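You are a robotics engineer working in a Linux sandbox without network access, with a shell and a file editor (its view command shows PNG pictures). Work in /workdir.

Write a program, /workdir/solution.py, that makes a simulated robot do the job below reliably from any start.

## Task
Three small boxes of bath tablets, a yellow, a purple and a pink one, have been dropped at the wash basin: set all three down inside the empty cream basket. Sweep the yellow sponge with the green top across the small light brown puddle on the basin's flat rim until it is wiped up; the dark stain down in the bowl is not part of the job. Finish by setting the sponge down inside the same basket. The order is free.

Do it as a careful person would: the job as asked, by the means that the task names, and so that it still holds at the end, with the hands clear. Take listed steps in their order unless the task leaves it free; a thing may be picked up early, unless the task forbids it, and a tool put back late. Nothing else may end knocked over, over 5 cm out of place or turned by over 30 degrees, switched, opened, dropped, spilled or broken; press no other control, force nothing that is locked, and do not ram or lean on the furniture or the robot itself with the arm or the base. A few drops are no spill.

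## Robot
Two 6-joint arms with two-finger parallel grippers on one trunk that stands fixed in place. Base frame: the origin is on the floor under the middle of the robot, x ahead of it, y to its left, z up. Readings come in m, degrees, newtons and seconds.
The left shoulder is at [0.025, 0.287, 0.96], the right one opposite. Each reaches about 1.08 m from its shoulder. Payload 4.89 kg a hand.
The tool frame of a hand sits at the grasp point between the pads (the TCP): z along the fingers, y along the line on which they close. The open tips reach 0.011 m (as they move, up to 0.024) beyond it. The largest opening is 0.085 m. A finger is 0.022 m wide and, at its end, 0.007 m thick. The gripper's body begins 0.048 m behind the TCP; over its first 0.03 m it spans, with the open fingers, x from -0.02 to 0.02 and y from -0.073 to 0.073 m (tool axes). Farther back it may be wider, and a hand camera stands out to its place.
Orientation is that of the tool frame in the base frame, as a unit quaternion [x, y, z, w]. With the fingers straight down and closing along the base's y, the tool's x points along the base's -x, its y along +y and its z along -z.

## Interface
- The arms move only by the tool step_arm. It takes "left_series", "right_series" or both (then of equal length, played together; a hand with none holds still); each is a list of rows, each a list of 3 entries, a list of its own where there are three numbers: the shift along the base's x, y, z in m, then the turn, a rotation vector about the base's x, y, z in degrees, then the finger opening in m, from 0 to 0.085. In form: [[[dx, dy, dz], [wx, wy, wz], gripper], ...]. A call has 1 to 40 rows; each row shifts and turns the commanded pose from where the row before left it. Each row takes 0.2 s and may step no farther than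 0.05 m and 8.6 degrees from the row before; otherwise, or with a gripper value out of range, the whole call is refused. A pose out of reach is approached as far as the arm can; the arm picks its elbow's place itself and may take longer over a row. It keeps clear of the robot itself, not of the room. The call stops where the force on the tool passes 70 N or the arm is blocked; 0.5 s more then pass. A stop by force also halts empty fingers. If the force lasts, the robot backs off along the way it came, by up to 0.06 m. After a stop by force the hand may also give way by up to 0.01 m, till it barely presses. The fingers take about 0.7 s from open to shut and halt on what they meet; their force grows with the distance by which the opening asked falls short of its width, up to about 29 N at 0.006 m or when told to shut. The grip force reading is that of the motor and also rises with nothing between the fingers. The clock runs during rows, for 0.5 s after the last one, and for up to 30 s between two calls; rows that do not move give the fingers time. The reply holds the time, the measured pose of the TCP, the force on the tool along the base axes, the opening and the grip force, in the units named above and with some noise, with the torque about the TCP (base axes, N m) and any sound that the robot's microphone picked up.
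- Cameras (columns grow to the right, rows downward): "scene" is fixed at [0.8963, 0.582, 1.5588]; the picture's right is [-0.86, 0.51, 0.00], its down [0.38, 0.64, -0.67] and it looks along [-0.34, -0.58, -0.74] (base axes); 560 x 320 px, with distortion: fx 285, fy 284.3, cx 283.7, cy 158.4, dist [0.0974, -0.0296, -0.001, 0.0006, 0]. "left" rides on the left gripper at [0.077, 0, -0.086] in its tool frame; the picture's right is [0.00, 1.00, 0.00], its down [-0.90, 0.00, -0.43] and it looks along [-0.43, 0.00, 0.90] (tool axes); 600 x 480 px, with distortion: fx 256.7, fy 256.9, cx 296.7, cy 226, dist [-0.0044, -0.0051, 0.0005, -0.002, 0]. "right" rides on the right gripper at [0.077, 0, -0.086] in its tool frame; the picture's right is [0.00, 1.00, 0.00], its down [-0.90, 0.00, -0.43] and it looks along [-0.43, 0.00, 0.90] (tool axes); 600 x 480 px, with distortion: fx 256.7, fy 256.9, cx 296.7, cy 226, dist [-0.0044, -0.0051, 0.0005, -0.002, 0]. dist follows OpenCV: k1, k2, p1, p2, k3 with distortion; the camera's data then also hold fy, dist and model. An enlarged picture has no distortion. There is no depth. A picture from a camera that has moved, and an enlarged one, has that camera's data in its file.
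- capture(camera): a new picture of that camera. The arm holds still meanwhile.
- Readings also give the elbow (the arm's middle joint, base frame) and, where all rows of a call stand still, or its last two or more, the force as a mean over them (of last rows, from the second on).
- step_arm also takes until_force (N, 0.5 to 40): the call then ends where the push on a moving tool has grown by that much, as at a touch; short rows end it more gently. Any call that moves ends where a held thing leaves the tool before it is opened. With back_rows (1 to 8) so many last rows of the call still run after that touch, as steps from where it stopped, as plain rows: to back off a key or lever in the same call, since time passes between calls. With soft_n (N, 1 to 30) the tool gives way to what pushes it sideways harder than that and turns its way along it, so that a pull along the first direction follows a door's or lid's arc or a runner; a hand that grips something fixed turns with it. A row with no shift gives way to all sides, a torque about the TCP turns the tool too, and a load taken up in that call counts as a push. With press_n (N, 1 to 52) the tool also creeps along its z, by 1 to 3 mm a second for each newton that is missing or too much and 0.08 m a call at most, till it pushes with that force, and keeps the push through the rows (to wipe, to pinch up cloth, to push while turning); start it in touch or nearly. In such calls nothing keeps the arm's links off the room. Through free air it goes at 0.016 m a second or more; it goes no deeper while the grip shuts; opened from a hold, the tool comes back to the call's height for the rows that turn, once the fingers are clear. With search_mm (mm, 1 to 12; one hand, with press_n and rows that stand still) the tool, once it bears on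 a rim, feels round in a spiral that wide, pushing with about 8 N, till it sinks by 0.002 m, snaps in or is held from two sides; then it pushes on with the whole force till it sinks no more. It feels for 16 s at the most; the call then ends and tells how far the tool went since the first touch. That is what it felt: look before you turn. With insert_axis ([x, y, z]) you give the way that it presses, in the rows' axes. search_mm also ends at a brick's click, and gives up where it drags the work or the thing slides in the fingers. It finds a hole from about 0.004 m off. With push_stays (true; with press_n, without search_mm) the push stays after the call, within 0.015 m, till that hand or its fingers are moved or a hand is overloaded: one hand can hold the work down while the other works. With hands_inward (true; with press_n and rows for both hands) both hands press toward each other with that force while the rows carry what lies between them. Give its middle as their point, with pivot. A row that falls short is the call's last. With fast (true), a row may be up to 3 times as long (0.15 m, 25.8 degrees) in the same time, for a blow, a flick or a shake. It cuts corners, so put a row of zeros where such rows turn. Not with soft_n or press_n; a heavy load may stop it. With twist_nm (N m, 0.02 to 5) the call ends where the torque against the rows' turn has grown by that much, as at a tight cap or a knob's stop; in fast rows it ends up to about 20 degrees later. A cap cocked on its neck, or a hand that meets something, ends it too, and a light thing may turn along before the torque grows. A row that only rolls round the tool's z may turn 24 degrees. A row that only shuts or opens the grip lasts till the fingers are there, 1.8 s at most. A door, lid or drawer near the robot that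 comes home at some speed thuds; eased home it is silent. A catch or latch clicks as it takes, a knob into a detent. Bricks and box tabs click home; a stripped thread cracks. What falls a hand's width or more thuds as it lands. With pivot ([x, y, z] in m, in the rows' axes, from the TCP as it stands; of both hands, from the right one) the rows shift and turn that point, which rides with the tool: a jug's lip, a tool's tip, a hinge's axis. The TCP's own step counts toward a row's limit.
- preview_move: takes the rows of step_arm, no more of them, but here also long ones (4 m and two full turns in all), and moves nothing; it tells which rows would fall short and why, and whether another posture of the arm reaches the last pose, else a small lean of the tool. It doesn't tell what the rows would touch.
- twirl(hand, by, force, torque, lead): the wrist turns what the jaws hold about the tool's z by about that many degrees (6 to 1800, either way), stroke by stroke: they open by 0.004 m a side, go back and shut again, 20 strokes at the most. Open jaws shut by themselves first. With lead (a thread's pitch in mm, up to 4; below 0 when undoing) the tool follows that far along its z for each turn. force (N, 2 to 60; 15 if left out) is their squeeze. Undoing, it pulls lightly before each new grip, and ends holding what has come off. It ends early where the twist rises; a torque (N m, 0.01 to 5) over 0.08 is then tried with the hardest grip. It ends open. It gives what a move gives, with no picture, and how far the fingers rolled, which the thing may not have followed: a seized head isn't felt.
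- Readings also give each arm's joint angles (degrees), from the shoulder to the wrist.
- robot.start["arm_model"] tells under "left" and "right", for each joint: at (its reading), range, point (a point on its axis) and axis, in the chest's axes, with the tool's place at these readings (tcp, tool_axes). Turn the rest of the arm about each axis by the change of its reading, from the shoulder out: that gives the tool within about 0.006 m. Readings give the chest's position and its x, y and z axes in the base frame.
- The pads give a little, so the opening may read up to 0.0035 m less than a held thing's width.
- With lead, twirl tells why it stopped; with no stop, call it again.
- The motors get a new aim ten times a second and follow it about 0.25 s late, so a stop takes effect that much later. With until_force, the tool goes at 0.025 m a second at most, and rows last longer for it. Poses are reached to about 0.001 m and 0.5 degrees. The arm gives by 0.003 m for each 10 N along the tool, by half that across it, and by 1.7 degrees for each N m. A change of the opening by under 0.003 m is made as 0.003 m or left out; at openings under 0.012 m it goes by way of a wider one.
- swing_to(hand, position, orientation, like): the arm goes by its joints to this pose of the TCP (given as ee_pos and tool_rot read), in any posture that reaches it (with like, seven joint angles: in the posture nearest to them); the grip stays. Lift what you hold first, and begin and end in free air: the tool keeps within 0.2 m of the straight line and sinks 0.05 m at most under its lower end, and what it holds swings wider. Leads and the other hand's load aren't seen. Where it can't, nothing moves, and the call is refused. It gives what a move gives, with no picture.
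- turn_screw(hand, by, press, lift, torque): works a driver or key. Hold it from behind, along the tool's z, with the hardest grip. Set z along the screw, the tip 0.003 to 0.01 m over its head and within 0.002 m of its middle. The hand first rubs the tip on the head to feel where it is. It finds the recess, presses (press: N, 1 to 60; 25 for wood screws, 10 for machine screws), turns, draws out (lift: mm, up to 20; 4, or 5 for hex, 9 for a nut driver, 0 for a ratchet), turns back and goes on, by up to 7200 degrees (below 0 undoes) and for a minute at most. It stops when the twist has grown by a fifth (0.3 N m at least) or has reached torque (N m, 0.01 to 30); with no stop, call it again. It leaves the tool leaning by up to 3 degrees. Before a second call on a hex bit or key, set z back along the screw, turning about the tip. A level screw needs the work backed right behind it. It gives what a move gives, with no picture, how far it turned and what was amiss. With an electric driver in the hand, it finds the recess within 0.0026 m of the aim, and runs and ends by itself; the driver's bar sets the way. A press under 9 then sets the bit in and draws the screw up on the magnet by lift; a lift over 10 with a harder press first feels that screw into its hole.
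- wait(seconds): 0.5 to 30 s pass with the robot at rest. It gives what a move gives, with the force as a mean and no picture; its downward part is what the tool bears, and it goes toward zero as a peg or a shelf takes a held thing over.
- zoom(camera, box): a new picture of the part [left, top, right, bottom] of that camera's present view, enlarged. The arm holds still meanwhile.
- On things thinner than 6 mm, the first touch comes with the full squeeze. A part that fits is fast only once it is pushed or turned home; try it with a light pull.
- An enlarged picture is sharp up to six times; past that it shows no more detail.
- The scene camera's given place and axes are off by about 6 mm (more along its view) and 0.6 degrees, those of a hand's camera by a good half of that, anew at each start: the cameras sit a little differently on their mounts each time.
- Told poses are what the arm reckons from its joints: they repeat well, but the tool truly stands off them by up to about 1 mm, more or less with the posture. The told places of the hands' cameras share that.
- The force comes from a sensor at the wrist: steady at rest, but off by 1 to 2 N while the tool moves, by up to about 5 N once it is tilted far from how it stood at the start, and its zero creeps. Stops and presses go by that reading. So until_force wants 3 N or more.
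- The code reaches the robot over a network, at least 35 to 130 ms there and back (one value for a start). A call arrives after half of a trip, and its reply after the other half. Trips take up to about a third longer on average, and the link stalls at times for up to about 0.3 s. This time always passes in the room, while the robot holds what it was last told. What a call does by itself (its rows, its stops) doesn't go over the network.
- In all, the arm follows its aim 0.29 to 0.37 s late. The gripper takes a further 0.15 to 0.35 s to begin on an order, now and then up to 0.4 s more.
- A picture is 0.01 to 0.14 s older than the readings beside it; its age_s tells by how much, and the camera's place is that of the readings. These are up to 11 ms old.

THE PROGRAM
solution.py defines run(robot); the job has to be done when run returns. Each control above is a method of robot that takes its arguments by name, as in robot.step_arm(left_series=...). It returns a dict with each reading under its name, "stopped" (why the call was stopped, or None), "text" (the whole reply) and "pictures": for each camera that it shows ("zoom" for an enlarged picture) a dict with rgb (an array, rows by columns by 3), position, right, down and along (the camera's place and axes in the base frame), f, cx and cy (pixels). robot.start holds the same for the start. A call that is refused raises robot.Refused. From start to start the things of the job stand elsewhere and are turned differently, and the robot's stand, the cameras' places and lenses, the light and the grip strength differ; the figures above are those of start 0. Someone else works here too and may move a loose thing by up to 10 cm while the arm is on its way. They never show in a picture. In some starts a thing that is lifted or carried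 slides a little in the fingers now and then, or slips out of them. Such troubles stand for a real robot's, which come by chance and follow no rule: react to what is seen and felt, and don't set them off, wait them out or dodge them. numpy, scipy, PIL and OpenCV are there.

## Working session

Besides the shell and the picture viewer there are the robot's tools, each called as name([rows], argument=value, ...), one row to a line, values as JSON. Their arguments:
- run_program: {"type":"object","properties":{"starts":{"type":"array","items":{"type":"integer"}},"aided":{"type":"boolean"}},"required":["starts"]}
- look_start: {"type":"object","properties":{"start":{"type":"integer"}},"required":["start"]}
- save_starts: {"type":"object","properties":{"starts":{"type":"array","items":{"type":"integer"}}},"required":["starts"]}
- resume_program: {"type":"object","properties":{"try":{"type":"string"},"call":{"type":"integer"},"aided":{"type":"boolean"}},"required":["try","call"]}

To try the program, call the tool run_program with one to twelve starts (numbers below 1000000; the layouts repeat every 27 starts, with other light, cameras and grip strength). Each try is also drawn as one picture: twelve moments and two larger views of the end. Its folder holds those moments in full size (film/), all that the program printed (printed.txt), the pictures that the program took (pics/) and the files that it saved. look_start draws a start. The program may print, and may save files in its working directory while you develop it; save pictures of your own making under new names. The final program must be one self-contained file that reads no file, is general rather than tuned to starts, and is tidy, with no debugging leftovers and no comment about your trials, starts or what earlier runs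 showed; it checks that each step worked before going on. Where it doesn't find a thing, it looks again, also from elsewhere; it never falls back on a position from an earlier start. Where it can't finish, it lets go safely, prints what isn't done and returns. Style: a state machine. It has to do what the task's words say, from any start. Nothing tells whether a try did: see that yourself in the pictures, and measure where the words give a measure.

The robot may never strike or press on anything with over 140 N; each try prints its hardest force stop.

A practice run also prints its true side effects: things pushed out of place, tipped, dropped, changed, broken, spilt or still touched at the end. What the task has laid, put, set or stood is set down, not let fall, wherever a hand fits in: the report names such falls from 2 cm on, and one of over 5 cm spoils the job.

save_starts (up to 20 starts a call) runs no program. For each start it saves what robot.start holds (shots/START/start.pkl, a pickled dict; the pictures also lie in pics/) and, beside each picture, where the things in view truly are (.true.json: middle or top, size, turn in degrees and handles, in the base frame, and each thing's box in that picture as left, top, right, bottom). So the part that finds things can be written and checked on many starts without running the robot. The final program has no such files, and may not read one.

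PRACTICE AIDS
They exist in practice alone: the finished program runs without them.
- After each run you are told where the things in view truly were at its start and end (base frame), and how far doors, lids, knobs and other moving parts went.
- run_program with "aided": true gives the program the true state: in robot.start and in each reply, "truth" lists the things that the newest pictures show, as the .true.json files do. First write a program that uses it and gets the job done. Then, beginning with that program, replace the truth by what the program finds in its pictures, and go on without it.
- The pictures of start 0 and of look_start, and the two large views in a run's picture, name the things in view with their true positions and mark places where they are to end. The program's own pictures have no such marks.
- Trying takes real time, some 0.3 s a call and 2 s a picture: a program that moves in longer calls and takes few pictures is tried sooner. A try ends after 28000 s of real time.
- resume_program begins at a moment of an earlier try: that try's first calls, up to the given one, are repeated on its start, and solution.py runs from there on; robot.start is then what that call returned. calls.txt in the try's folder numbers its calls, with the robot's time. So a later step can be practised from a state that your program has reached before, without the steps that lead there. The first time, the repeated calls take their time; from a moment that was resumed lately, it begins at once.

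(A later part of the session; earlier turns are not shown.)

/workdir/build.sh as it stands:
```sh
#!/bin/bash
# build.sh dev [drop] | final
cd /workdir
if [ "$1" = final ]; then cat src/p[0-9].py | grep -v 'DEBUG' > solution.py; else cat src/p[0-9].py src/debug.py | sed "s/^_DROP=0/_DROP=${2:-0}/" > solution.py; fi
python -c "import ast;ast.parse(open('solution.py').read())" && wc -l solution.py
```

```bash
cd /workdir && ./build.sh dev 0.2 && cat dev/b4.py | head -40 && python dev/b4.py 17:120 17:105 18:125 2>&1 | tail -30 | cut -c1-200
```

```text
1556 solution.py
# replay perception on recorded shots with the recorded belief; report errors against truth
exec(open('/workdir/dev/lib.py').read())
import collections
verbose='-v' in sys.argv; res=collections.defaultdict(list)
for run in [a for a in sys.argv[1:] if a[0]!='-']:
    S=shots(run); cnt=collections.Counter()
    for i,sh in enumerate(S):
        key=(sh['state'],sh['name']); cnt[key]+=1
        if cnt[key]>4: continue
        w=world_of(sh); v=view_of(sh); out={}
        for n,b in list(w.things.items()):
            t=sh['truth'].get(TN[n])
            if n==SPONGE: w.things[n]=Block(b.pose,np.sort(SIZE[n])[np.argsort(np.argsort(b.size))])
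            if t and np.linalg.norm(b.centre-t['centre'])>0.012: del w.things[n]
        def DEBUG(kind,name,a,b,ok): out[kind]=(a,b,ok)
        def rep(kind,n,exp=None):
            a,b,ok=out[kind]; t=sh['truth'].get(TN[n]); e=(a.centre-t['centre'])*1000 if a is not None and t else np.zeros(3)
            main=n==sh['name'] and sh['state'] in('APPROACH','GRASP','SET_DOWN','CARRY','WIPE')
            bad=(ok and np.linalg.norm(e)>8) or (main and (not ok or b<0.72)); x=''
            if exp: x=f'adj {(a.centre-exp.centre)*1000} {angle_between(a.pose,exp.pose):.0f} prior err {(exp.centre-t["centre"])*1000}'; bad|=angle_between(a.pose,exp.pose)>5
            if ok: res[kind,main].append((np.linalg.norm(e),b))
            if bad or verbose and main: print(run,i,sh['state'],kind,n,f'{b:.2f}',ok,'err',e.round(),a and a.size,x)
        if sh['grip'] is not None:
            n=sh['name']; sz=np.sort(SIZE[n])[np.argsort(np.argsort(sh['grip'][1]))]
            exp=Block(sh['tool']@sh['grip'][0],sz); h=w.find_held(n,v,exp); rep('held',n,exp)
            v.hide(h or exp)
        if w.basket and sh['tool'][1,3]>w.basin.origin[1]+0.25:
            a,b,_=w.fit_basket(v,w.basket.place); t=sh['truth']['soap basket_top']
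            e=(a.place[:2]-t['top'][:2])*1000 if a else np.ones(2)*99; dy=(a.place[2]-t['yaw']-90+180)%360-180 if a else 0
            res['basket',True].append((np.linalg.norm(e),b))
            if np.linalg.norm(e)>6 or abs(dy)>1.2 or b<0.75: print(run,i,sh['state'],'basket',f'{b:.2f}',e.round(),round(dy,1),'diff',round(a.inside.differs_by(w.basket.inside)*1000))
        for n in THINGS[::-1]:
            if sh['grip'] is not None and n==sh['name']: continue
            w.find_thing(n,v); rep('thing',n)
for k,r in res.items(): r=np.array(r); print(k,len(r),'err p50/90/max',np.percentile(r[:,0],[50,90,100]).round(1),'val p2/10/50',np.percentile(r[:,1],[2,10,50]))
17:120 7 APPROACH thing sponge 0.88 True err [-17.  -5.   0.] [0.094 0.064 0.032] 
17:120 10 CARRY basket 0.97 [-2. 14.] -2.1 diff 19
17:120 11 SET_DOWN basket 0.94 [-1. 29.] -2.1 diff 34
17:120 15 CARRY basket 0.93 [-5.  5.] 1.1 diff 7
17:120 16 SET_DOWN basket 0.91 [-5.  6.] 0.7 diff 6
17:120 20 CARRY basket 0.91 [-5.  7.] 1.5 diff 9
17:120 21 SET_DOWN basket 0.88 [-5.  8.] 1.3 diff 9
17:105 6 SET_DOWN basket 0.95 [-1. 27.] 0.0 diff 27
17:105 22 CARRY basket 0.92 [-4.  4.] 1.0 diff 5
17:105 23 SET_DOWN basket 0.89 [-4.  5.] 1.4 diff 6
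18:125 5 RECOVER basket 0.94 [-4.  5.] -0.1 diff 7
18:125 13 RECOVER held yellow box 0.53 False err [ -6. -23. 140.] [0.022 0.06  0.06 ] adj [  -4.321  -31.302 -144.52 ] 11 prior err [ -1.764   8.597 284.649]
18:125 23 CARRY thing pink box 0.63 True err [  6.   3. -19.] [0.06  0.06  0.022] 
18:125 32 GRASP thing purple box 0.57 True err [  5. -54.   0.] [0.06  0.022 0.06 ] 
18:125 43 CARRY basket 0.92 [-3.  6.] 0.4 diff 6
18:125 44 SET_DOWN basket 0.89 [-3.  6.] 1.7 diff 9
('thing', False) 98 err p50/90/max [ 2.1  5.2 53.9] val p2/10/50 [0.625 0.91  0.963]
('thing', True) 67 err p50/90/max [1.7 2.6 5.4] val p2/10/50 [0.818 0.935 0.964]
('held', True) 38 err p50/90/max [1.9 3.1 5.7] val p2/10/50 [0.923 0.937 0.968]
('basket', True) 28 err p50/90/max [ 4.3 10.9 28.9] val p2/10/50 [0.864 0.883 0.92 ]
('held', False) 1 err p50/90/max [1.2 1.2 1.2] val p2/10/50 [0.845 0.845 0.845]
```

run_program(starts=[122,129,130,131,132,133], aided=true)

```text
start 122: the program ran to its end; ended at 324 s after 140 calls; force stops 0; side effects: none; picture: runs/019_start122/film.png
truly, at the start (base frame, m): yuzu bath tablet box middle [0.777, 0.088, 0.673], turned -33.0 degrees; soap basket top [0.775, 0.305, 0.793], turned -84.0 degrees; lavender bath tablet box middle [0.709, -0.101, 0.673], turned 139.0 degrees; blossom bath tablet box middle [0.83, -0.137, 0.673], turned -123.0 degrees; sponge middle [0.75, -0.42, 0.806]; hand towel middle [0.623, -0.521, 1.028], its own corners [[0.677, -0.491, 0.791], [0.555, -0.516, 0.771], [0.555, -0.525, 0.836], [0.686, -0.533, 0.842]], 5% lying open; toothbrush middle [0.851, -0.426, 0.885], turned 10.0 degrees; rinsing cup middle [0.795, -0.505, 0.833], turned -90.0 degrees; toothbrush middle [0.911, -0.355, 0.875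], turned -90.0 degrees; toothbrush middle [0.913, -0.385, 0.875], turned -30.0 degrees; toothpaste tube middle [0.875, -0.468, 0.867], turned -100.0 degrees; white toothbrush stand middle [0.85, -0.422, 0.812], turned -80.0 degrees; toothbrush middle [0.942, -0.497, 0.885], turned -50.0 degrees
truly, at the end (base frame, m): yuzu bath tablet box middle [0.826, 0.349, 0.824]; soap basket top [0.775, 0.305, 0.793], turned -84.0 degrees; lavender bath tablet box middle [0.717, -0.102, 0.673]; blossom bath tablet box middle [0.83, 0.314, 0.824]; sponge middle [0.723, 0.3, 0.81], turned 96.0 degrees; hand towel middle [0.623, -0.521, 1.028], its own corners [[0.677, -0.491, 0.791], [0.555, -0.516, 0.771], [0.555, -0.525, 0.836], [0.686, -0.533, 0.842]], 5% lying open; soap basket middle [0.771, 0.304, 0.833], turned -84.0 degrees; washer power button middle [0.424, 0.542, 0.98], slid to -0.0 (shut 0.0, open 0.003); toothbrush middle [0.851, -0.426, 0.885], turned 10.0 degrees; rinsing cup middle [0.795, -0.505, 0.833], turned -90.0 degrees; tissue box middle [0.601, 0.632, 1.038], turned -76.0 degrees; washer start button middle [0.424, 0.602, 0.98], slid to -0.0 (shut 0.0, open 0.003); mirror light switch middle [1.003, 0.178, 1.214], turned to -10.0 degrees (shut -10.0, open 10.0); flat tray middle [0.602, 0.637, 1.043], turned -76.0 degrees; white toothbrush stand middle [0.85, -0.422, 0.812], turned -80.0 degrees; toothbrush middle [0.911, -0.355, 0.875], turned -90.0 degrees
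truly, parts that move: mirror light switch turns from -10 (shut) to 10 (open) degrees: -10 at the start, -10 to -10 on the way, -10 at the end; baby oil flip cap turns from 0 (shut) to 150 (open) degrees: -0 at the start, -0 to -0 on the way, -0 at the end; skin milk flip cap turns from 0 (shut) to 150 (open) degrees: -0 at the start, -0 to -0 on the way, -0 at the end; drain knob slides from 0 (shut) to 24 (open) mm: -0 at the start, -0 to -0 on the way, -0 at the end; pop-up plug slides from 0 (shut) to 12 (open) mm: 12 at the start, 12 to 12 on the way, 12 at the end; right vanity door turns from 0 (shut) to 86 (open) degrees: 0 at the start, 0 to 0 on the way, 0 at the end; basin tap turns from 0 (shut) to 28 (open) degrees: -0 at the start, -0 to -0 on the way, -0 at the end; washer power button slides from 0 (shut) to 3 (open) mm: -0 at the start, -0 to -0 on the way, -0 at the end
Not done: the purple box is not set down in the basket.

start 129: the program ran to its end; ended at 430 s after 168 calls; force stops 0; side effects: none; picture: runs/019_start129/film.png
truly, at the start (base frame, m): yuzu bath tablet box middle [0.828, -0.004, 0.673], turned -9.0 degrees; soap basket top [0.775, 0.305, 0.793], turned -84.0 degrees; lavender bath tablet box middle [0.689, -0.098, 0.673], turned -96.0 degrees; blossom bath tablet box middle [0.812, -0.158, 0.673], turned -120.0 degrees; sponge middle [0.75, -0.42, 0.806]; hand towel middle [0.623, -0.52, 1.028], its own corners [[0.677, -0.491, 0.791], [0.555, -0.516, 0.771], [0.555, -0.525, 0.836], [0.686, -0.533, 0.842]], 5% lying open
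truly, at the end (base frame, m): yuzu bath tablet box middle [0.825, 0.35, 0.824]; soap basket top [0.775, 0.305, 0.793], turned -84.0 degrees; lavender bath tablet box middle [0.832, 0.282, 0.824]; blossom bath tablet box middle [0.829, 0.317, 0.824]; sponge middle [0.723, 0.299, 0.81]; hand towel middle [0.623, -0.52, 1.028], its own corners [[0.677, -0.491, 0.791], [0.555, -0.516, 0.771], [0.555, -0.525, 0.836], [0.686, -0.533, 0.842]], 5% lying open; soap basket middle [0.771, 0.305, 0.833], turned -84.0 degrees; washer power button middle [0.424, 0.542, 0.98], slid to -0.0 (shut 0.0, open 0.003); toothbrush middle [0.851, -0.425, 0.885], turned 10.0 degrees; rinsing cup middle [0.795, -0.505, 0.833], turned -90.0 degrees; tissue box middle [0.601, 0.632, 1.038], turned -76.0 degrees; washer start button middle [0.424, 0.602, 0.98], slid to -0.0 (shut 0.0, open 0.003); flat tray middle [0.601, 0.637, 1.043], turned -76.0 degrees; white toothbrush stand middle [0.85, -0.422, 0.812], turned -80.0 degrees; toothbrush middle [0.911, -0.355, 0.875], turned -90.0 degrees
truly, parts that move: washer power button slides from 0 (shut) to 3 (open) mm: -0 at the start, -0 to -0 on the way, -0 at the end; pop-up plug slides from 0 (shut) to 12 (open) mm: 12 at the start, 12 to 12 on the way, 12 at the end; drain knob slides from 0 (shut) to 24 (open) mm: -0 at the start, -0 to -0 on the way, -0 at the end; basin tap turns from 0 (shut) to 28 (open) degrees: -0 at the start, -0 to -0 on the way, -0 at the end; left vanity door turns from 0 (shut) to 100 (open) degrees: 0 at the start, 0 to 0 on the way, 0 at the end; small vanity drawer slides from 0 (shut) to 336 (open) mm: 0 at the start, 0 to 0 on the way, 0 at the end; right vanity door turns from 0 (shut) to 86 (open) degrees: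 0 at the start, 0 to 0 on the way, 0 at the end; washer start button slides from 0 (shut) to 3 (open) mm: -0 at the start, -0 to -0 on the way, -0 at the end
Done: the rim is dry and all lies in the basket.

start 130: the program ran to its end; ended at 811 s after 314 calls; force stops 0; side effects: none; picture: runs/019_start130/film.png
truly, at the start (base frame, m): yuzu bath tablet box middle [0.788, 0.071, 0.673], turned -91.0 degrees; soap basket top [0.775, 0.355, 0.793], turned -84.0 degrees; lavender bath tablet box middle [0.684, -0.054, 0.673], turned -88.0 degrees; blossom bath tablet box middle [0.8, -0.112, 0.673], turned -102.0 degrees; sponge middle [0.75, -0.37, 0.806]; hand towel middle [0.623, -0.471, 1.028], its own corners [[0.677, -0.441, 0.791], [0.555, -0.466, 0.771], [0.555, -0.475, 0.836], [0.686, -0.483, 0.842]], 5% lying open; soap basket middle [0.771, 0.354, 0.833], turned -84.0 degrees; toothbrush middle [0.851, -0.376, 0.885], turned 10.0 degrees
truly, at the end (base frame, m): yuzu bath tablet box middle [0.831, 0.366, 0.824]; soap basket top [0.775, 0.355, 0.793], turned -84.0 degrees; lavender bath tablet box middle [0.826, 0.4, 0.824]; blossom bath tablet box middle [0.834, 0.329, 0.824]; sponge middle [0.711, -0.365, 0.806]; hand towel middle [0.623, -0.471, 1.028], its own corners [[0.677, -0.441, 0.791], [0.555, -0.466, 0.771], [0.555, -0.475, 0.836], [0.686, -0.483, 0.842]], 5% lying open; soap basket middle [0.771, 0.354, 0.833], turned -84.0 degrees; washer power button middle [0.424, 0.592, 0.98], slid to -0.0 (shut 0.0, open 0.003); toothbrush middle [0.851, -0.376, 0.885], turned 10.0 degrees; rinsing cup middle [0.795, -0.455, 0.833], turned -90.0 degrees; tissue box middle [0.601, 0.682, 1.038], turned -76.0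 degrees; mirror heater switch middle [1.003, 0.228, 1.179], turned to -10.0 degrees (shut -10.0, open 10.0); mirror light switch middle [1.003, 0.228, 1.214], turned to -10.0 degrees (shut -10.0, open 10.0); white toothbrush stand middle [0.85, -0.372, 0.812], turned -80.0 degrees; toothbrush middle [0.911, -0.305, 0.875], turned -90.0 degrees; flat tray middle [0.602, 0.687, 1.043], turned -76.0 degrees
truly, parts that move: mirror heater switch turns from -10 (shut) to 10 (open) degrees: -10 at the start, -10 to -10 on the way, -10 at the end; mirror light switch turns from -10 (shut) to 10 (open) degrees: -10 at the start, -10 to -10 on the way, -10 at the end; skin milk flip cap turns from 0 (shut) to 150 (open) degrees: -0 at the start, -0 to -0 on the way, -0 at the end; drain knob slides from 0 (shut) to 24 (open) mm: -0 at the start, -0 to -0 on the way, -0 at the end; pop-up plug slides from 0 (shut) to 12 (open) mm: 12 at the start, 12 to 12 on the way, 12 at the end; basin tap turns from 0 (shut) to 28 (open) degrees: -0 at the start, -0 to -0 on the way, -0 at the end; left vanity door turns from 0 (shut) to 100 (open) degrees: 0 at the start, 0 to 0 on the way, 0 at the end; right vanity door turns from 0 (shut) to 86 (open) degrees: 0 at the start, 0 to 0 on the way, 0 at the end
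Not done: the sponge is not set down in the basket; the puddle is not wiped up.

start 131: the program ran to its end; ended at 483 s after 200 calls; force stops 0; side effects: none; picture: runs/019_start131/film.png
truly, at the start (base frame, m): yuzu bath tablet box middle [0.751, 0.049, 0.673], turned -20.0 degrees; soap basket top [0.775, 0.305, 0.793], turned -84.0 degrees; lavender bath tablet box middle [0.697, -0.076, 0.673], turned 159.0 degrees; blossom bath tablet box middle [0.798, -0.122, 0.673], turned -6.0 degrees; sponge middle [0.75, -0.42, 0.806]; hand towel middle [0.623, -0.521, 1.028], its own corners [[0.677, -0.491, 0.791], [0.555, -0.516, 0.771], [0.555, -0.525, 0.836], [0.686, -0.533, 0.842]], 5% lying open; toothbrush middle [0.851, -0.426, 0.885], turned 10.0 degrees; rinsing cup middle [0.795, -0.505, 0.833], turned -90.0 degrees; toothbrush middle [0.911, -0.355, 0.875], turned -90.0 degrees; toothbrush middle [0.913, -0.385, 0.875], turned -30.0 degrees; white toothbrush stand middle [0.85, -0.422, 0.812], turned -80.0 degrees; toothpaste tube middle [0.875, -0.468, 0.867], turned -100.0 degrees; clear toothbrush stand middle [0.915, -0.368, 0.82], turned -90.0 degrees; toothbrush middle [0.942, -0.497, 0.885], turned -50.0 degrees; soap basket middle [0.771, 0.304, 0.833], turned -84.0 degrees; basin tap middle [1.031, -0.325, 0.917], turned to -0.0 degrees (shut 0.0, open 28.0)
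truly, at the end (base frame, m): yuzu bath tablet box middle [0.833, 0.283, 0.824]; soap basket top [0.775, 0.305, 0.793], turned -84.0 degrees; lavender bath tablet box middle [0.829, 0.319, 0.824]; blossom bath tablet box middle [0.825, 0.36, 0.824]; sponge middle [0.723, 0.301, 0.81], turned 95.0 degrees; hand towel middle [0.623, -0.521, 1.028], its own corners [[0.677, -0.491, 0.791], [0.555, -0.516, 0.771], [0.555, -0.525, 0.836], [0.686, -0.533, 0.842]], 5% lying open; soap basket middle [0.771, 0.304, 0.833], turned -84.0 degrees; toothbrush middle [0.851, -0.426, 0.885], turned 10.0 degrees; rinsing cup middle [0.795, -0.505, 0.833], turned -90.0 degrees; mirror heater switch middle [1.003, 0.178, 1.179], turned to -10.0 degrees (shut -10.0, open 10.0); mirror light switch middle [1.003, 0.178, 1.214], turned to -10.0 degrees (shut -10.0, open 10.0); white toothbrush stand middle [0.85, -0.422, 0.812], turned -80.0 degrees; toothbrush middle [0.911, -0.355, 0.875], turned -90.0 degrees
truly, parts that move: basin tap turns from 0 (shut) to 28 (open) degrees: -0 at the start, -0 to -0 on the way, -0 at the end; mirror heater switch turns from -10 (shut) to 10 (open) degrees: -10 at the start, -10 to -10 on the way, -10 at the end; mirror light switch turns from -10 (shut) to 10 (open) degrees: -10 at the start, -10 to -10 on the way, -10 at the end; drain knob slides from 0 (shut) to 24 (open) mm: -0 at the start, -0 to -0 on the way, -0 at the end; pop-up plug slides from 0 (shut) to 12 (open) mm: 12 at the start, 12 to 12 on the way, 12 at the end
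Done: the rim is dry and all lies in the basket.

start 132: the program ran to its end; ended at 395 s after 162 calls; force stops 0; side effects: none; picture: runs/019_start132/film.png
truly, at the start (base frame, m): yuzu bath tablet box middle [0.815, 0.077, 0.673], turned 75.0 degrees; soap basket top [0.775, 0.305, 0.793], turned -84.0 degrees; lavender bath tablet box middle [0.744, -0.11, 0.673], turned -32.0 degrees; blossom bath tablet box middle [0.864, -0.133, 0.673], turned 9.0 degrees; sponge middle [0.75, -0.42, 0.806]; hand towel middle [0.623, -0.521, 1.028], its own corners [[0.677, -0.491, 0.791], [0.555, -0.516, 0.771], [0.555, -0.525, 0.836], [0.686, -0.533, 0.842]], 5% lying open; soap basket middle [0.771, 0.304, 0.833], turned -84.0 degrees; toothbrush middle [0.851, -0.426, 0.885], turned 10.0 degrees; rinsing cup middle [0.795, -0.505, 0.833], turned -90.0 degrees; mirror heater switch middle [1.003, 0.178, 1.179], turned to -10.0 degrees (shut -10.0, open 10.0); toothpaste tube middle [0.875, -0.468, 0.867], turned -100.0 degrees; mirror light switch middle [1.003, 0.178, 1.214], turned to -10.0 degrees (shut -10.0, open 10.0); toothbrush middle [0.913, -0.385, 0.875], turned -30.0 degrees; toothbrush middle [0.911, -0.355, 0.875], turned -90.0 degrees; white toothbrush stand middle [0.85, -0.422, 0.812], turned -80.0 degrees
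truly, at the end (base frame, m): yuzu bath tablet box middle [0.829, 0.317, 0.824]; soap basket top [0.775, 0.305, 0.793], turned -84.0 degrees; lavender bath tablet box middle [0.825, 0.349, 0.824]; blossom bath tablet box middle [0.832, 0.282, 0.824]; sponge middle [0.724, 0.299, 0.81], turned 95.0 degrees; hand towel middle [0.623, -0.521, 1.028], its own corners [[0.677, -0.491, 0.791], [0.555, -0.516, 0.771], [0.555, -0.525, 0.836], [0.686, -0.533, 0.842]], 5% lying open; soap basket middle [0.771, 0.304, 0.833], turned -84.0 degrees; washer power button middle [0.424, 0.542, 0.98], slid to -0.0 (shut 0.0, open 0.003); toothbrush middle [0.851, -0.426, 0.885], turned 10.0 degrees; rinsing cup middle [0.795, -0.505, 0.833], turned -90.0 degrees; tissue box middle [0.601, 0.632, 1.038], turned -76.0 degrees; mirror heater switch middle [1.003, 0.178, 1.179], turned to -10.0 degrees (shut -10.0, open 10.0); washer start button middle [0.424, 0.602, 0.98], slid to -0.0 (shut 0.0, open 0.003); flat tray middle [0.602, 0.637, 1.043], turned -76.0 degrees; mirror light switch middle [1.003, 0.178, 1.214], turned to -10.0 degrees (shut -10.0, open 10.0); white toothbrush stand middle [0.85, -0.422, 0.812], turned -80.0 degrees
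truly, parts that move: mirror heater switch turns from -10 (shut) to 10 (open) degrees: -10 at the start, -10 to -10 on the way, -10 at the end; mirror light switch turns from -10 (shut) to 10 (open) degrees: -10 at the start, -10 to -10 on the way, -10 at the end; washer power button slides from 0 (shut) to 3 (open) mm: -0 at the start, -0 to -0 on the way, -0 at the end; drain knob slides from 0 (shut) to 24 (open) mm: -0 at the start, -0 to -0 on the way, -0 at the end; pop-up plug slides from 0 (shut) to 12 (open) mm: 12 at the start, 12 to 12 on the way, 12 at the end; basin tap turns from 0 (shut) to 28 (open) degrees: -0 at the start, -0 to -0 on the way, -0 at the end; right vanity door turns from 0 (shut) to 86 (open) degrees: 0 at the start, 0 to 0 on the way, 0 at the end; washer start button slides from 0 (shut) to 3 (open) mm: -0 at the start, -0 to -0 on the way, -0 at the end
Done: the rim is dry and all lies in the basket.

start 133: the program ran to its end; ended at 425 s after 173 calls; force stops 0; side effects: none; picture: runs/019_start133/film.png
truly, at the start (base frame, m): yuzu bath tablet box middle [0.828, -0.118, 0.673], turned 66.0 degrees; soap basket top [0.775, 0.255, 0.793], turned -84.0 degrees; lavender bath tablet box middle [0.708, -0.166, 0.673], turned 123.0 degrees; blossom bath tablet box middle [0.828, -0.236, 0.673], turned 7.0 degrees; sponge middle [0.75, -0.47, 0.806]; hand towel middle [0.623, -0.57, 1.028], its own corners [[0.677, -0.541, 0.791], [0.555, -0.566, 0.771], [0.555, -0.575, 0.836], [0.686, -0.583, 0.842]], 5% lying open; soap basket middle [0.771, 0.255, 0.833], turned -84.0 degrees; toothbrush middle [0.851, -0.475, 0.885], turned 10.0 degrees; rinsing cup middle [0.795, -0.555, 0.833], turned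 -90.0 degrees; washer power button middle [0.424, 0.492, 0.98], slid to -0.0 (shut 0.0, open 0.003)
truly, at the end (base frame, m): yuzu bath tablet box middle [0.826, 0.302, 0.824]; soap basket top [0.775, 0.255, 0.793], turned -84.0 degrees; lavender bath tablet box middle [0.83, 0.266, 0.824]; blossom bath tablet box middle [0.834, 0.232, 0.824]; sponge middle [0.725, 0.248, 0.81], turned 96.0 degrees; hand towel middle [0.623, -0.57, 1.028], its own corners [[0.677, -0.541, 0.791], [0.555, -0.566, 0.771], [0.555, -0.575, 0.836], [0.686, -0.583, 0.842]], 5% lying open; soap basket middle [0.771, 0.255, 0.833], turned -84.0 degrees; washer power button middle [0.424, 0.492, 0.98], slid to -0.0 (shut 0.0, open 0.003); toothbrush middle [0.851, -0.475, 0.885], turned 10.0 degrees; rinsing cup middle [0.795, -0.555, 0.833], turned -90.0 degrees; tissue box middle [0.601, 0.582, 1.038], turned -76.0 degrees; mirror heater switch middle [1.003, 0.128, 1.179], turned to -10.0 degrees (shut -10.0, open 10.0); mirror light switch middle [1.003, 0.128, 1.214], turned to -10.0 degrees (shut -10.0, open 10.0); washer start button middle [0.424, 0.552, 0.98], slid to -0.0 (shut 0.0, open 0.003); white toothbrush stand middle [0.85, -0.472, 0.812], turned -80.0 degrees; toothbrush middle [0.911, -0.405, 0.875], turned -90.0 degrees
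truly, parts that move: washer power button slides from 0 (shut) to 3 (open) mm: -0 at the start, -0 to -0 on the way, -0 at the end; mirror heater switch turns from -10 (shut) to 10 (open) degrees: -10 at the start, -10 to -10 on the way, -10 at the end; mirror light switch turns from -10 (shut) to 10 (open) degrees: -10 at the start, -10 to -10 on the way, -10 at the end; skin milk flip cap turns from 0 (shut) to 150 (open) degrees: -0 at the start, -0 to -0 on the way, -0 at the end; drain knob slides from 0 (shut) to 24 (open) mm: -0 at the start, -0 to -0 on the way, -0 at the end; pop-up plug slides from 0 (shut) to 12 (open) mm: 12 at the start, 12 to 12 on the way, 12 at the end; basin tap turns from 0 (shut) to 28 (open) degrees: -0 at the start, -0 to -0 on the way, -0 at the end; right vanity door turns from 0 (shut) to 86 (open) degrees: 0 at the start, 0 to 0 on the way, 0 at the end
Done: the rim is dry and all lies in the basket.
```

```bash
cd /workdir && python dev/skim.py 19 122 130 | cut -c1-200 | head -90
```

```text
== 019_start122
28:   !! TEST DROP purple box [0.7092, -0.1017, 0.7434]
29:grasp, purple box: the left arm was stopped: test drop
31:   #10 held purple box 0.84 [ 0.712 -0.099  0.674] thin-elev 2 err [1 1 1] g 0.0 w 0.0536 adj [19. -0. 73.] 3
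32:recover, purple box: it is not in the hand
48:   #16 thing pink box 0.87 [0.828 0.325 0.823] thin-elev 0 err [-2 11 -1]
55:   !! TEST DROP purple box [0.7117, -0.1008, 0.7425]
56:grasp, purple box: the left arm was stopped: test drop
58:   #19 held purple box 0.84 [ 0.714 -0.099  0.674] thin-elev 3 err [0 1 1] g 0.1 w 0.0536 adj [20. -1. 72.] 3
59:recover, purple box: it is not in the hand
69:   .. left t 156.9 [0.7162, -0.0975, 0.7812] F [0.3, -1.2, -0.3] w 0.0536 g 0.0 stopped in row 9 (left hand): the held thing left the tool; the commanded pose is now the measured one
70:grasp, purple box: the left arm was stopped: stopped in row 9 (left hand): the held thing left the tool; the commanded pose is now the measured one
72:   #23 held purple box 0.77 [ 0.718 -0.101  0.7  ] thin-elev 5 err [-1  1 27] g 0.0 w 0.0536 adj [-16.  -4.  55.] 5
73:recover, purple box: it is not in the hand
83:   !! TEST DROP purple box [0.7212, -0.0999, 0.762]
84:grasp, purple box: the left arm was stopped: test drop
86:   #27 held purple box 0.81 [ 0.717 -0.101  0.7  ] thin-elev 3 err [ 0  1 27] g 0.1 w 0.054 adj [-12.   1.  48.] 3
87:recover, purple box: it is not in the hand
== 019_start130
13:   !! TEST DROP purple box [0.826, 0.3901, 0.9283]
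14:carry, purple box: the left arm was stopped: test drop
16:   #5 held purple box 0.75 [0.828 0.367 0.826] thin-elev 9 err [ 0 -1  2] g 0.1 w 0.054 adj [-67.  -0.  56.] 9
17:recover, purple box: it is not in the hand
56:   !! TEST DROP pink box [0.7922, -0.0977, 0.809]
57:carry, pink box: the left arm was stopped: test drop
59:   #21 held pink box 0.64 [ 0.795 -0.103  0.693] thin-elev 47 err [-4  6 20] g 0.2 w 0.054 adj [23. -5. 89.] 48
60:recover, pink box: it is not in the hand
90:   !! TEST DROP sponge [0.7121, -0.3569, 0.8537]
91:wipe, sponge: the right arm was stopped: test drop
93:   #32 held sponge 0.86 [ 0.713 -0.354  0.871] thin-elev 19 err [ 2 11 65] g 0.0 w 0.042 adj [-32.  -0.  10.] 71
94:recover, sponge: it is not in the hand
107:choose, sponge: the puddle's place can't be seen
170:inspect, looking round: the puddle's place can't be seen
```

```bash
cd /workdir && python dev/skim.py 19 129 131 132 133 | cut -c1-180 | head -80
```

```text
== 019_start129
29:   !! TEST DROP purple box [0.6908, -0.0938, 0.7937]
30:carry, purple box: the left arm was stopped: test drop
32:   #11 held purple box 0.74 [ 0.686 -0.093  0.673] thin-elev 2 err [-1  1  0] g 0.0 w 0.0545 adj [20.  8. 95.] 0
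33:recover, purple box: it is not in the hand
49:   #17 thing pink box 0.88 [0.827 0.327 0.823] thin-elev 0 err [-2 10 -1]
58:   !! TEST DROP purple box [0.6886, -0.0901, 0.793]
59:carry, purple box: the left arm was stopped: test drop
61:   #21 held purple box 0.73 [ 0.689 -0.09   0.673] thin-elev 0 err [-1  1  0] g 0.0 w 0.0545 adj [24. 10. 94.] 2
62:recover, purple box: it is not in the hand
74:   !! TEST DROP purple box [0.6753, -0.0115, 0.986]
75:carry, purple box: the left arm was stopped: test drop
77:   #26 held purple box 0.55 NO [ 0.678 -0.021  0.854] thin-elev 13 err [-17  37 200] g 0.1 w 0.0541 adj [-43.  -1. 100.] 14
78:recover, purple box: it is not in the hand
81:~   #27 thing purple box 0.96 [ 0.694 -0.058  0.654] thin-elev 90 err [-1  0  0]
84:[216s cpu 16] APPROACH purple box left room 11 lean 52 w 0.06 tipped 90 camup True
85:~   #28 thing purple box 0.96 [ 0.695 -0.059  0.654] thin-elev 90 err [ 0 -1  0]
== 019_start131
15:   !! TEST DROP yellow box [0.7486, 0.0467, 0.7422]
16:grasp, yellow box: the left arm was stopped: test drop
18:   #5 held yellow box 0.87 [0.75  0.048 0.675] thin-elev 2 err [-2 -2  2] g 0.0 w 0.054 adj [38. -1. 66.] 2
19:recover, yellow box: it is not in the hand
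29:   !! TEST DROP purple box [0.6947, -0.0787, 0.7417]
30:grasp, purple box: the left arm was stopped: test drop
32:   #9 held purple box 0.84 [ 0.696 -0.075  0.673] thin-elev 1 err [-1 -1  0] g 0.0 w 0.054 adj [39.  1. 67.] 0
33:recover, purple box: it is not in the hand
48:   !! TEST DROP pink box [0.8255, 0.346, 0.9298]
49:carry, pink box: the left arm was stopped: test drop
51:   #15 held pink box 0.73 [0.827 0.33  0.825] thin-elev 9 err [ 0 -3  1] g 0.0 w 0.0536 adj [-60.   1.  62.] 10
52:recover, pink box: it is not in the hand
55:   #16 thing pink box 0.65 [0.839 0.354 0.823] thin-elev 0 err [12 21 -1]
71:~   #22 thing pink box 0.78 [0.823 0.351 0.826] thin-elev 39 err [-4 18  2]
76:   #23 thing pink box 0.97 [0.823 0.351 0.826] thin-elev 39 err [-4 18  2]
78:~   #24 thing pink box 0.81 [0.823 0.351 0.826] thin-elev 39 err [-4 18  2]
79:   #25 held pink box 0.86 [0.823 0.337 0.907] thin-elev 19 err [-2  4  0] g 4.6 w 0.0552 adj [15.  1. -1.] 21
81:   #26 held pink box 0.93 [0.685 0.039 0.757] thin-elev 10 err [ 0  0 -1] g 4.7 w 0.0552 adj [ 4. -1.  0.] 10
97:~   #32 thing pink box 0.76 [0.819 0.376 0.82 ] thin-elev 50 err [-8 28 -4]
110:   #37 thing pink box 0.94 [0.819 0.376 0.82 ] thin-elev 50 err [-8 27 -4]
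114:plan, pink box: no grasp with room round it
117:   #38 thing pink box 0.37 NO [ 0.988 -0.455  0.82 ] thin-elev 0 err [ 161 -804   -4]
122:   #40 thing pink box 0.92 [0.827 0.34  0.823] thin-elev 0 err [ 0 -9 -1]
131:   #44 held pink box 0.97 [0.826 0.346 0.906] thin-elev 8 err [ 0 -4 -1] g 4.7 w 0.0552 adj [ 2. -0.  3.] 8
== 019_start132
3:   route right [0, 6, 9] least 2
50:   !! TEST DROP pink box [0.7083, 0.0848, 0.7528]
51:grasp, pink box: the left arm was stopped: test drop
53:   #19 held pink box 0.83 [0.702 0.087 0.677] thin-elev 2 err [1 1 4] g 0.0 w 0.0542 adj [16.  1. 72.] 3
54:recover, pink box: it is not in the hand
80:   !! TEST DROP sponge [0.7498, -0.4142, 0.8964]
81:grasp, sponge: the right arm was stopped: test drop
83:   #29 held sponge 0.86 [ 0.749 -0.429  0.858] thin-elev 33 err [ 1 -6 52] true tilt 0 g 0.1 w 0.0429 adj [-22.   1.  40.] 57
84:recover, sponge: it is not in the hand
95:   !! TEST DROP sponge [0.7475, -0.4164, 0.8955]
96:grasp, sponge: the right arm was stopped: test drop
98:   #33 held sponge 0.86 [ 0.745 -0.414  0.864] thin-elev 25 err [-2  7 58] true tilt 0 g 0.0 w 0.0429 adj [-36.   2.  23.] 65
99:recover, sponge: it is not in the hand
== 019_start133
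13:   !! TEST DROP yellow box [0.7206, 0.0182, 0.7821]
14:carry, yellow box: the left arm was stopped: test drop
16:   #5 held yellow box 0.82 [0.726 0.003 0.673] thin-elev 3 err [ 0 -1  0] g 0.0 w 0.0545 adj [ 33. -11.  78.] 4
17:recover, yellow box: it is not in the hand
58:   !! TEST DROP pink box [0.8181, -0.2043, 0.7862]
59:carry, pink box: the right arm was stopped: test drop
61:   #21 held pink box 0.60 [ 0.806 -0.223  0.732] thin-elev 0 err [-18  14  59] g 0.1 w 0.0145 adj [ 16. -18.  25.] 7
62:recover, pink box: it is not in the hand
84:   !! TEST DROP pink box [0.71, 0.0281, 0.7438]
85:grasp, pink box: the left arm was stopped: test drop
87:   #30 held pink box 0.81 [0.709 0.033 0.704] thin-elev 2 err [-2  2 31] g 0.0 w 0.0545 adj [-10.   1.  44.] 2
88:recover, pink box: it is not in the hand
```

```bash
cd /workdir && python dev/show.py 19:131:16 22 32 19:122:16 19:129:17 19:131:37 && sed -n 52,135p runs/019_start131/log.txt | cut -c1-150
```

```text
recover, pink box: it is not in the hand
[104s cpu 11] RECOVER pink box 
[107s cpu 11] SEARCH pink box 
   #16 thing pink box 0.65 [0.839 0.354 0.823] thin-elev 0 err [12 21 -1]
[116s cpu 12] CHOOSE pink box 
[116s cpu 12] PLAN yellow box 
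[116s cpu 12] APPROACH yellow box left room 11 lean 16 w 0.06 tipped 0 camup False
   #17 thing yellow box 0.99 [0.751 0.049 0.673] thin-elev 0 err [-1 -1  0]
[120s cpu 12] GRASP yellow box 
   #18 thing yellow box 0.99 [0.752 0.049 0.673] thin-elev 0 err [ 0 -1  0]
   #19 held yellow box 0.99 [0.751 0.05  0.757] thin-elev 0 err [-1  0  0] g 5.1 w 0.056 adj [1. 0. 1.] 0
[130s cpu 13] CARRY yellow box 
   #20 held yellow box 0.98 [0.828 0.317 0.908] thin-elev 0 err [0 0 0] g 5.1 w 0.056 adj [0. 0. 0.] 0
   #20 basket 0.91/0.88 [0.772 0.309 6.742] err [-3.  4.] 0.7
[137s cpu 13] CARRY yellow box 
   #21 held yellow box 0.99 [0.833 0.282 0.908] thin-elev 0 err [0 0 0] g 4.4 w 0.056 adj [-0.  0.  0.] 0
   #21 basket 0.90/0.86 [0.771 0.31  6.435] err [-4.  5.] 0.4
[141s cpu 14] SET_DOWN yellow box [0.832 0.282 0.823] uv [ 0.054 -0.03 ] lean 16 w 0.056
   .. touch at [0.8329, 0.2813, 0.8482] g 5.6 dz 0
   #22 thing pink box 0.78 [0.823 0.351 0.826] thin-elev 39 err [-4 18  2]
   #22 thing yellow box 0.99 [0.832 0.283 0.823] thin-elev 0 err [-1  0 -1]
[152s cpu 14] CHOOSE yellow box 
[152s cpu 14] PLAN pink box 
[152s cpu 15] APPROACH pink box left room 7 lean 22 w 0.06 tipped 0 camup False
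   #23 thing pink box 0.97 [0.823 0.351 0.826] thin-elev 39 err [-4 18  2]
[154s cpu 15] GRASP pink box 
   #24 thing pink box 0.81 [0.823 0.351 0.826] thin-elev 39 err [-4 18  2]
   #25 held pink box 0.86 [0.823 0.337 0.907] thin-elev 19 err [-2  4  0] g 4.6 w 0.0552 adj [15.  1. -1.] 21
[164s cpu 15] CARRY pink box 
   #26 held pink box 0.93 [0.685 0.039 0.757] thin-elev 10 err [ 0  0 -1] g 4.7 w 0.0552 adj [ 4. -1.  0.] 10
[187s cpu 16] SET_DOWN pink box [0.682 0.036 0.673] uv [-0.122 -0.259] lean 9 w 0.0552
   .. touch at [0.6753, 0.0297, 0.6938] g 4.5 dz -2
   #27 thing pink box 0.96 [0.683 0.038 0.673] thin-elev 0 err [-1  0  0]
[198s cpu 17] CHOOSE pink box 
[198s cpu 17] PLAN pink box 
[198s cpu 17] APPROACH pink box left room 10 lean 30 w 0.06 tipped 0 camup False
   #28 thing pink box 0.97 [0.684 0.039 0.673] thin-elev 0 err [0 1 0]
[201s cpu 18] GRASP pink box 
   #29 thing pink box 0.97 [0.684 0.039 0.673] thin-elev 0 err [0 1 0]
   #30 held pink box 0.97 [0.683 0.037 0.757] thin-elev 0 err [-1 -1  0] g 4.7 w 0.0556 adj [-0.  0. -1.] 0
[211s cpu 18] CARRY pink box 
   #31 held pink box 0.97 [0.825 0.348 0.908] thin-elev 0 err [-1  0  1] g 4.6 w 0.0556 adj [-0.  0. -0.] 0
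   #31 basket 0.93/0.92 [0.776 0.33  3.434] err [ 1. 25.] -2.6
[235s cpu 20] SET_DOWN pink box [0.825 0.349 0.823] uv [0.054 0.037] lean 30 w 0.0556
   .. touch at [0.8255, 0.3463, 0.8447] g 4.8 dz 1
   #32 thing pink box 0.76 [0.819 0.376 0.82 ] thin-elev 50 err [-8 28 -4]
[246s cpu 20] CHOOSE pink box 
[246s cpu 20] PLAN purple box 
[246s cpu 21] APPROACH purple box left room 10 lean 16 w 0.06 tipped 0 camup False
   #33 thing purple box 0.97 [ 0.696 -0.075  0.673] thin-elev 0 err [-1 -1  0]
[255s cpu 21] GRASP purple box 
   #34 thing purple box 0.96 [ 0.697 -0.075  0.673] thin-elev 0 err [ 0 -1  0]
   #35 held purple box 0.98 [ 0.696 -0.073  0.755] thin-elev 0 err [-1  0 -1] g 4.6 w 0.056 adj [1. 0. 1.] 0
[265s cpu 22] CARRY purple box 
   #36 held purple box 0.98 [0.828 0.317 0.906] thin-elev 0 err [-1  0 -1] g 4.9 w 0.0556 adj [-0.  0.  2.] 1
   #36 basket 0.90/0.87 [0.772 0.309 6.698] err [-3.  4.] 0.7
[276s cpu 23] SET_DOWN purple box [0.829 0.317 0.823] uv [0.054 0.005] lean 15 w 0.0556
   .. touch at [0.8292, 0.3154, 0.848] g 5.1 dz -1
   #37 thing pink box 0.94 [0.819 0.376 0.82 ] thin-elev 50 err [-8 27 -4]
   #37 thing purple box 0.83 [0.828 0.317 0.821] thin-elev 0 err [-1  0 -3]
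[288s cpu 23] CHOOSE purple box 
[288s cpu 23] PLAN pink box 
plan, pink box: no grasp with room round it
[288s cpu 23] RECOVER pink box 
[288s cpu 23] SEARCH pink box 
   #38 thing pink box 0.37 NO [ 0.988 -0.455  0.82 ] thin-elev 0 err [ 161 -804   -4]
   #39 thing pink box 0.87 [0.826 0.349 0.823] thin-elev 0 err [-1  0 -1]
[302s cpu 25] CHOOSE pink box 
[302s cpu 25] PLAN pink box 
[302s cpu 26] APPROACH pink box left room 7 lean 22 w 0.06 tipped 0 camup True
   #40 thing pink box 0.92 [0.827 0.34  0.823] thin-elev 0 err [ 0 -9 -1]
[308s cpu 27] PLAN pink box 
[308s cpu 28] APPROACH pink box left room 7 lean 22 w 0.06 tipped 0 camup True
   #41 thing pink box 0.85 [0.827 0.343 0.823] thin-elev 0 err [ 0 -6 -1]
[311s cpu 29] PLAN pink box 
[311s cpu 30] APPROACH pink box left room 7 lean 22 w 0.06 tipped 0 camup True
   #42 thing pink box 0.89 [0.827 0.342 0.823] thin-elev 0 err [ 0 -7 -1]
[314s cpu 31] GRASP pink box 
   #43 thing pink box 0.92 [0.827 0.342 0.823] thin-elev 0 err [ 0 -7 -1]
   #44 held pink box 0.97 [0.826 0.346 0.906] thin-elev 8 err [ 0 -4 -1] g 4.7 w 0.0552 adj [ 2. -0.  3.] 8
[324s cpu 31] CARRY pink box 
   #45 held pink box 0.97 [0.825 0.356 0.908] thin-elev 4 err [ 0 -2 -2] g 4.9 w 0.0552 adj [2. 0. 1.] 4
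   #45 basket 0.87/0.85 [0.772 0.304 5.622] err [-3. -1.] -0.4
[328s cpu 32] SET_DOWN pink box [0.824 0.355 0.823] uv [0.054 0.043] lean 25 w 0.0552
```

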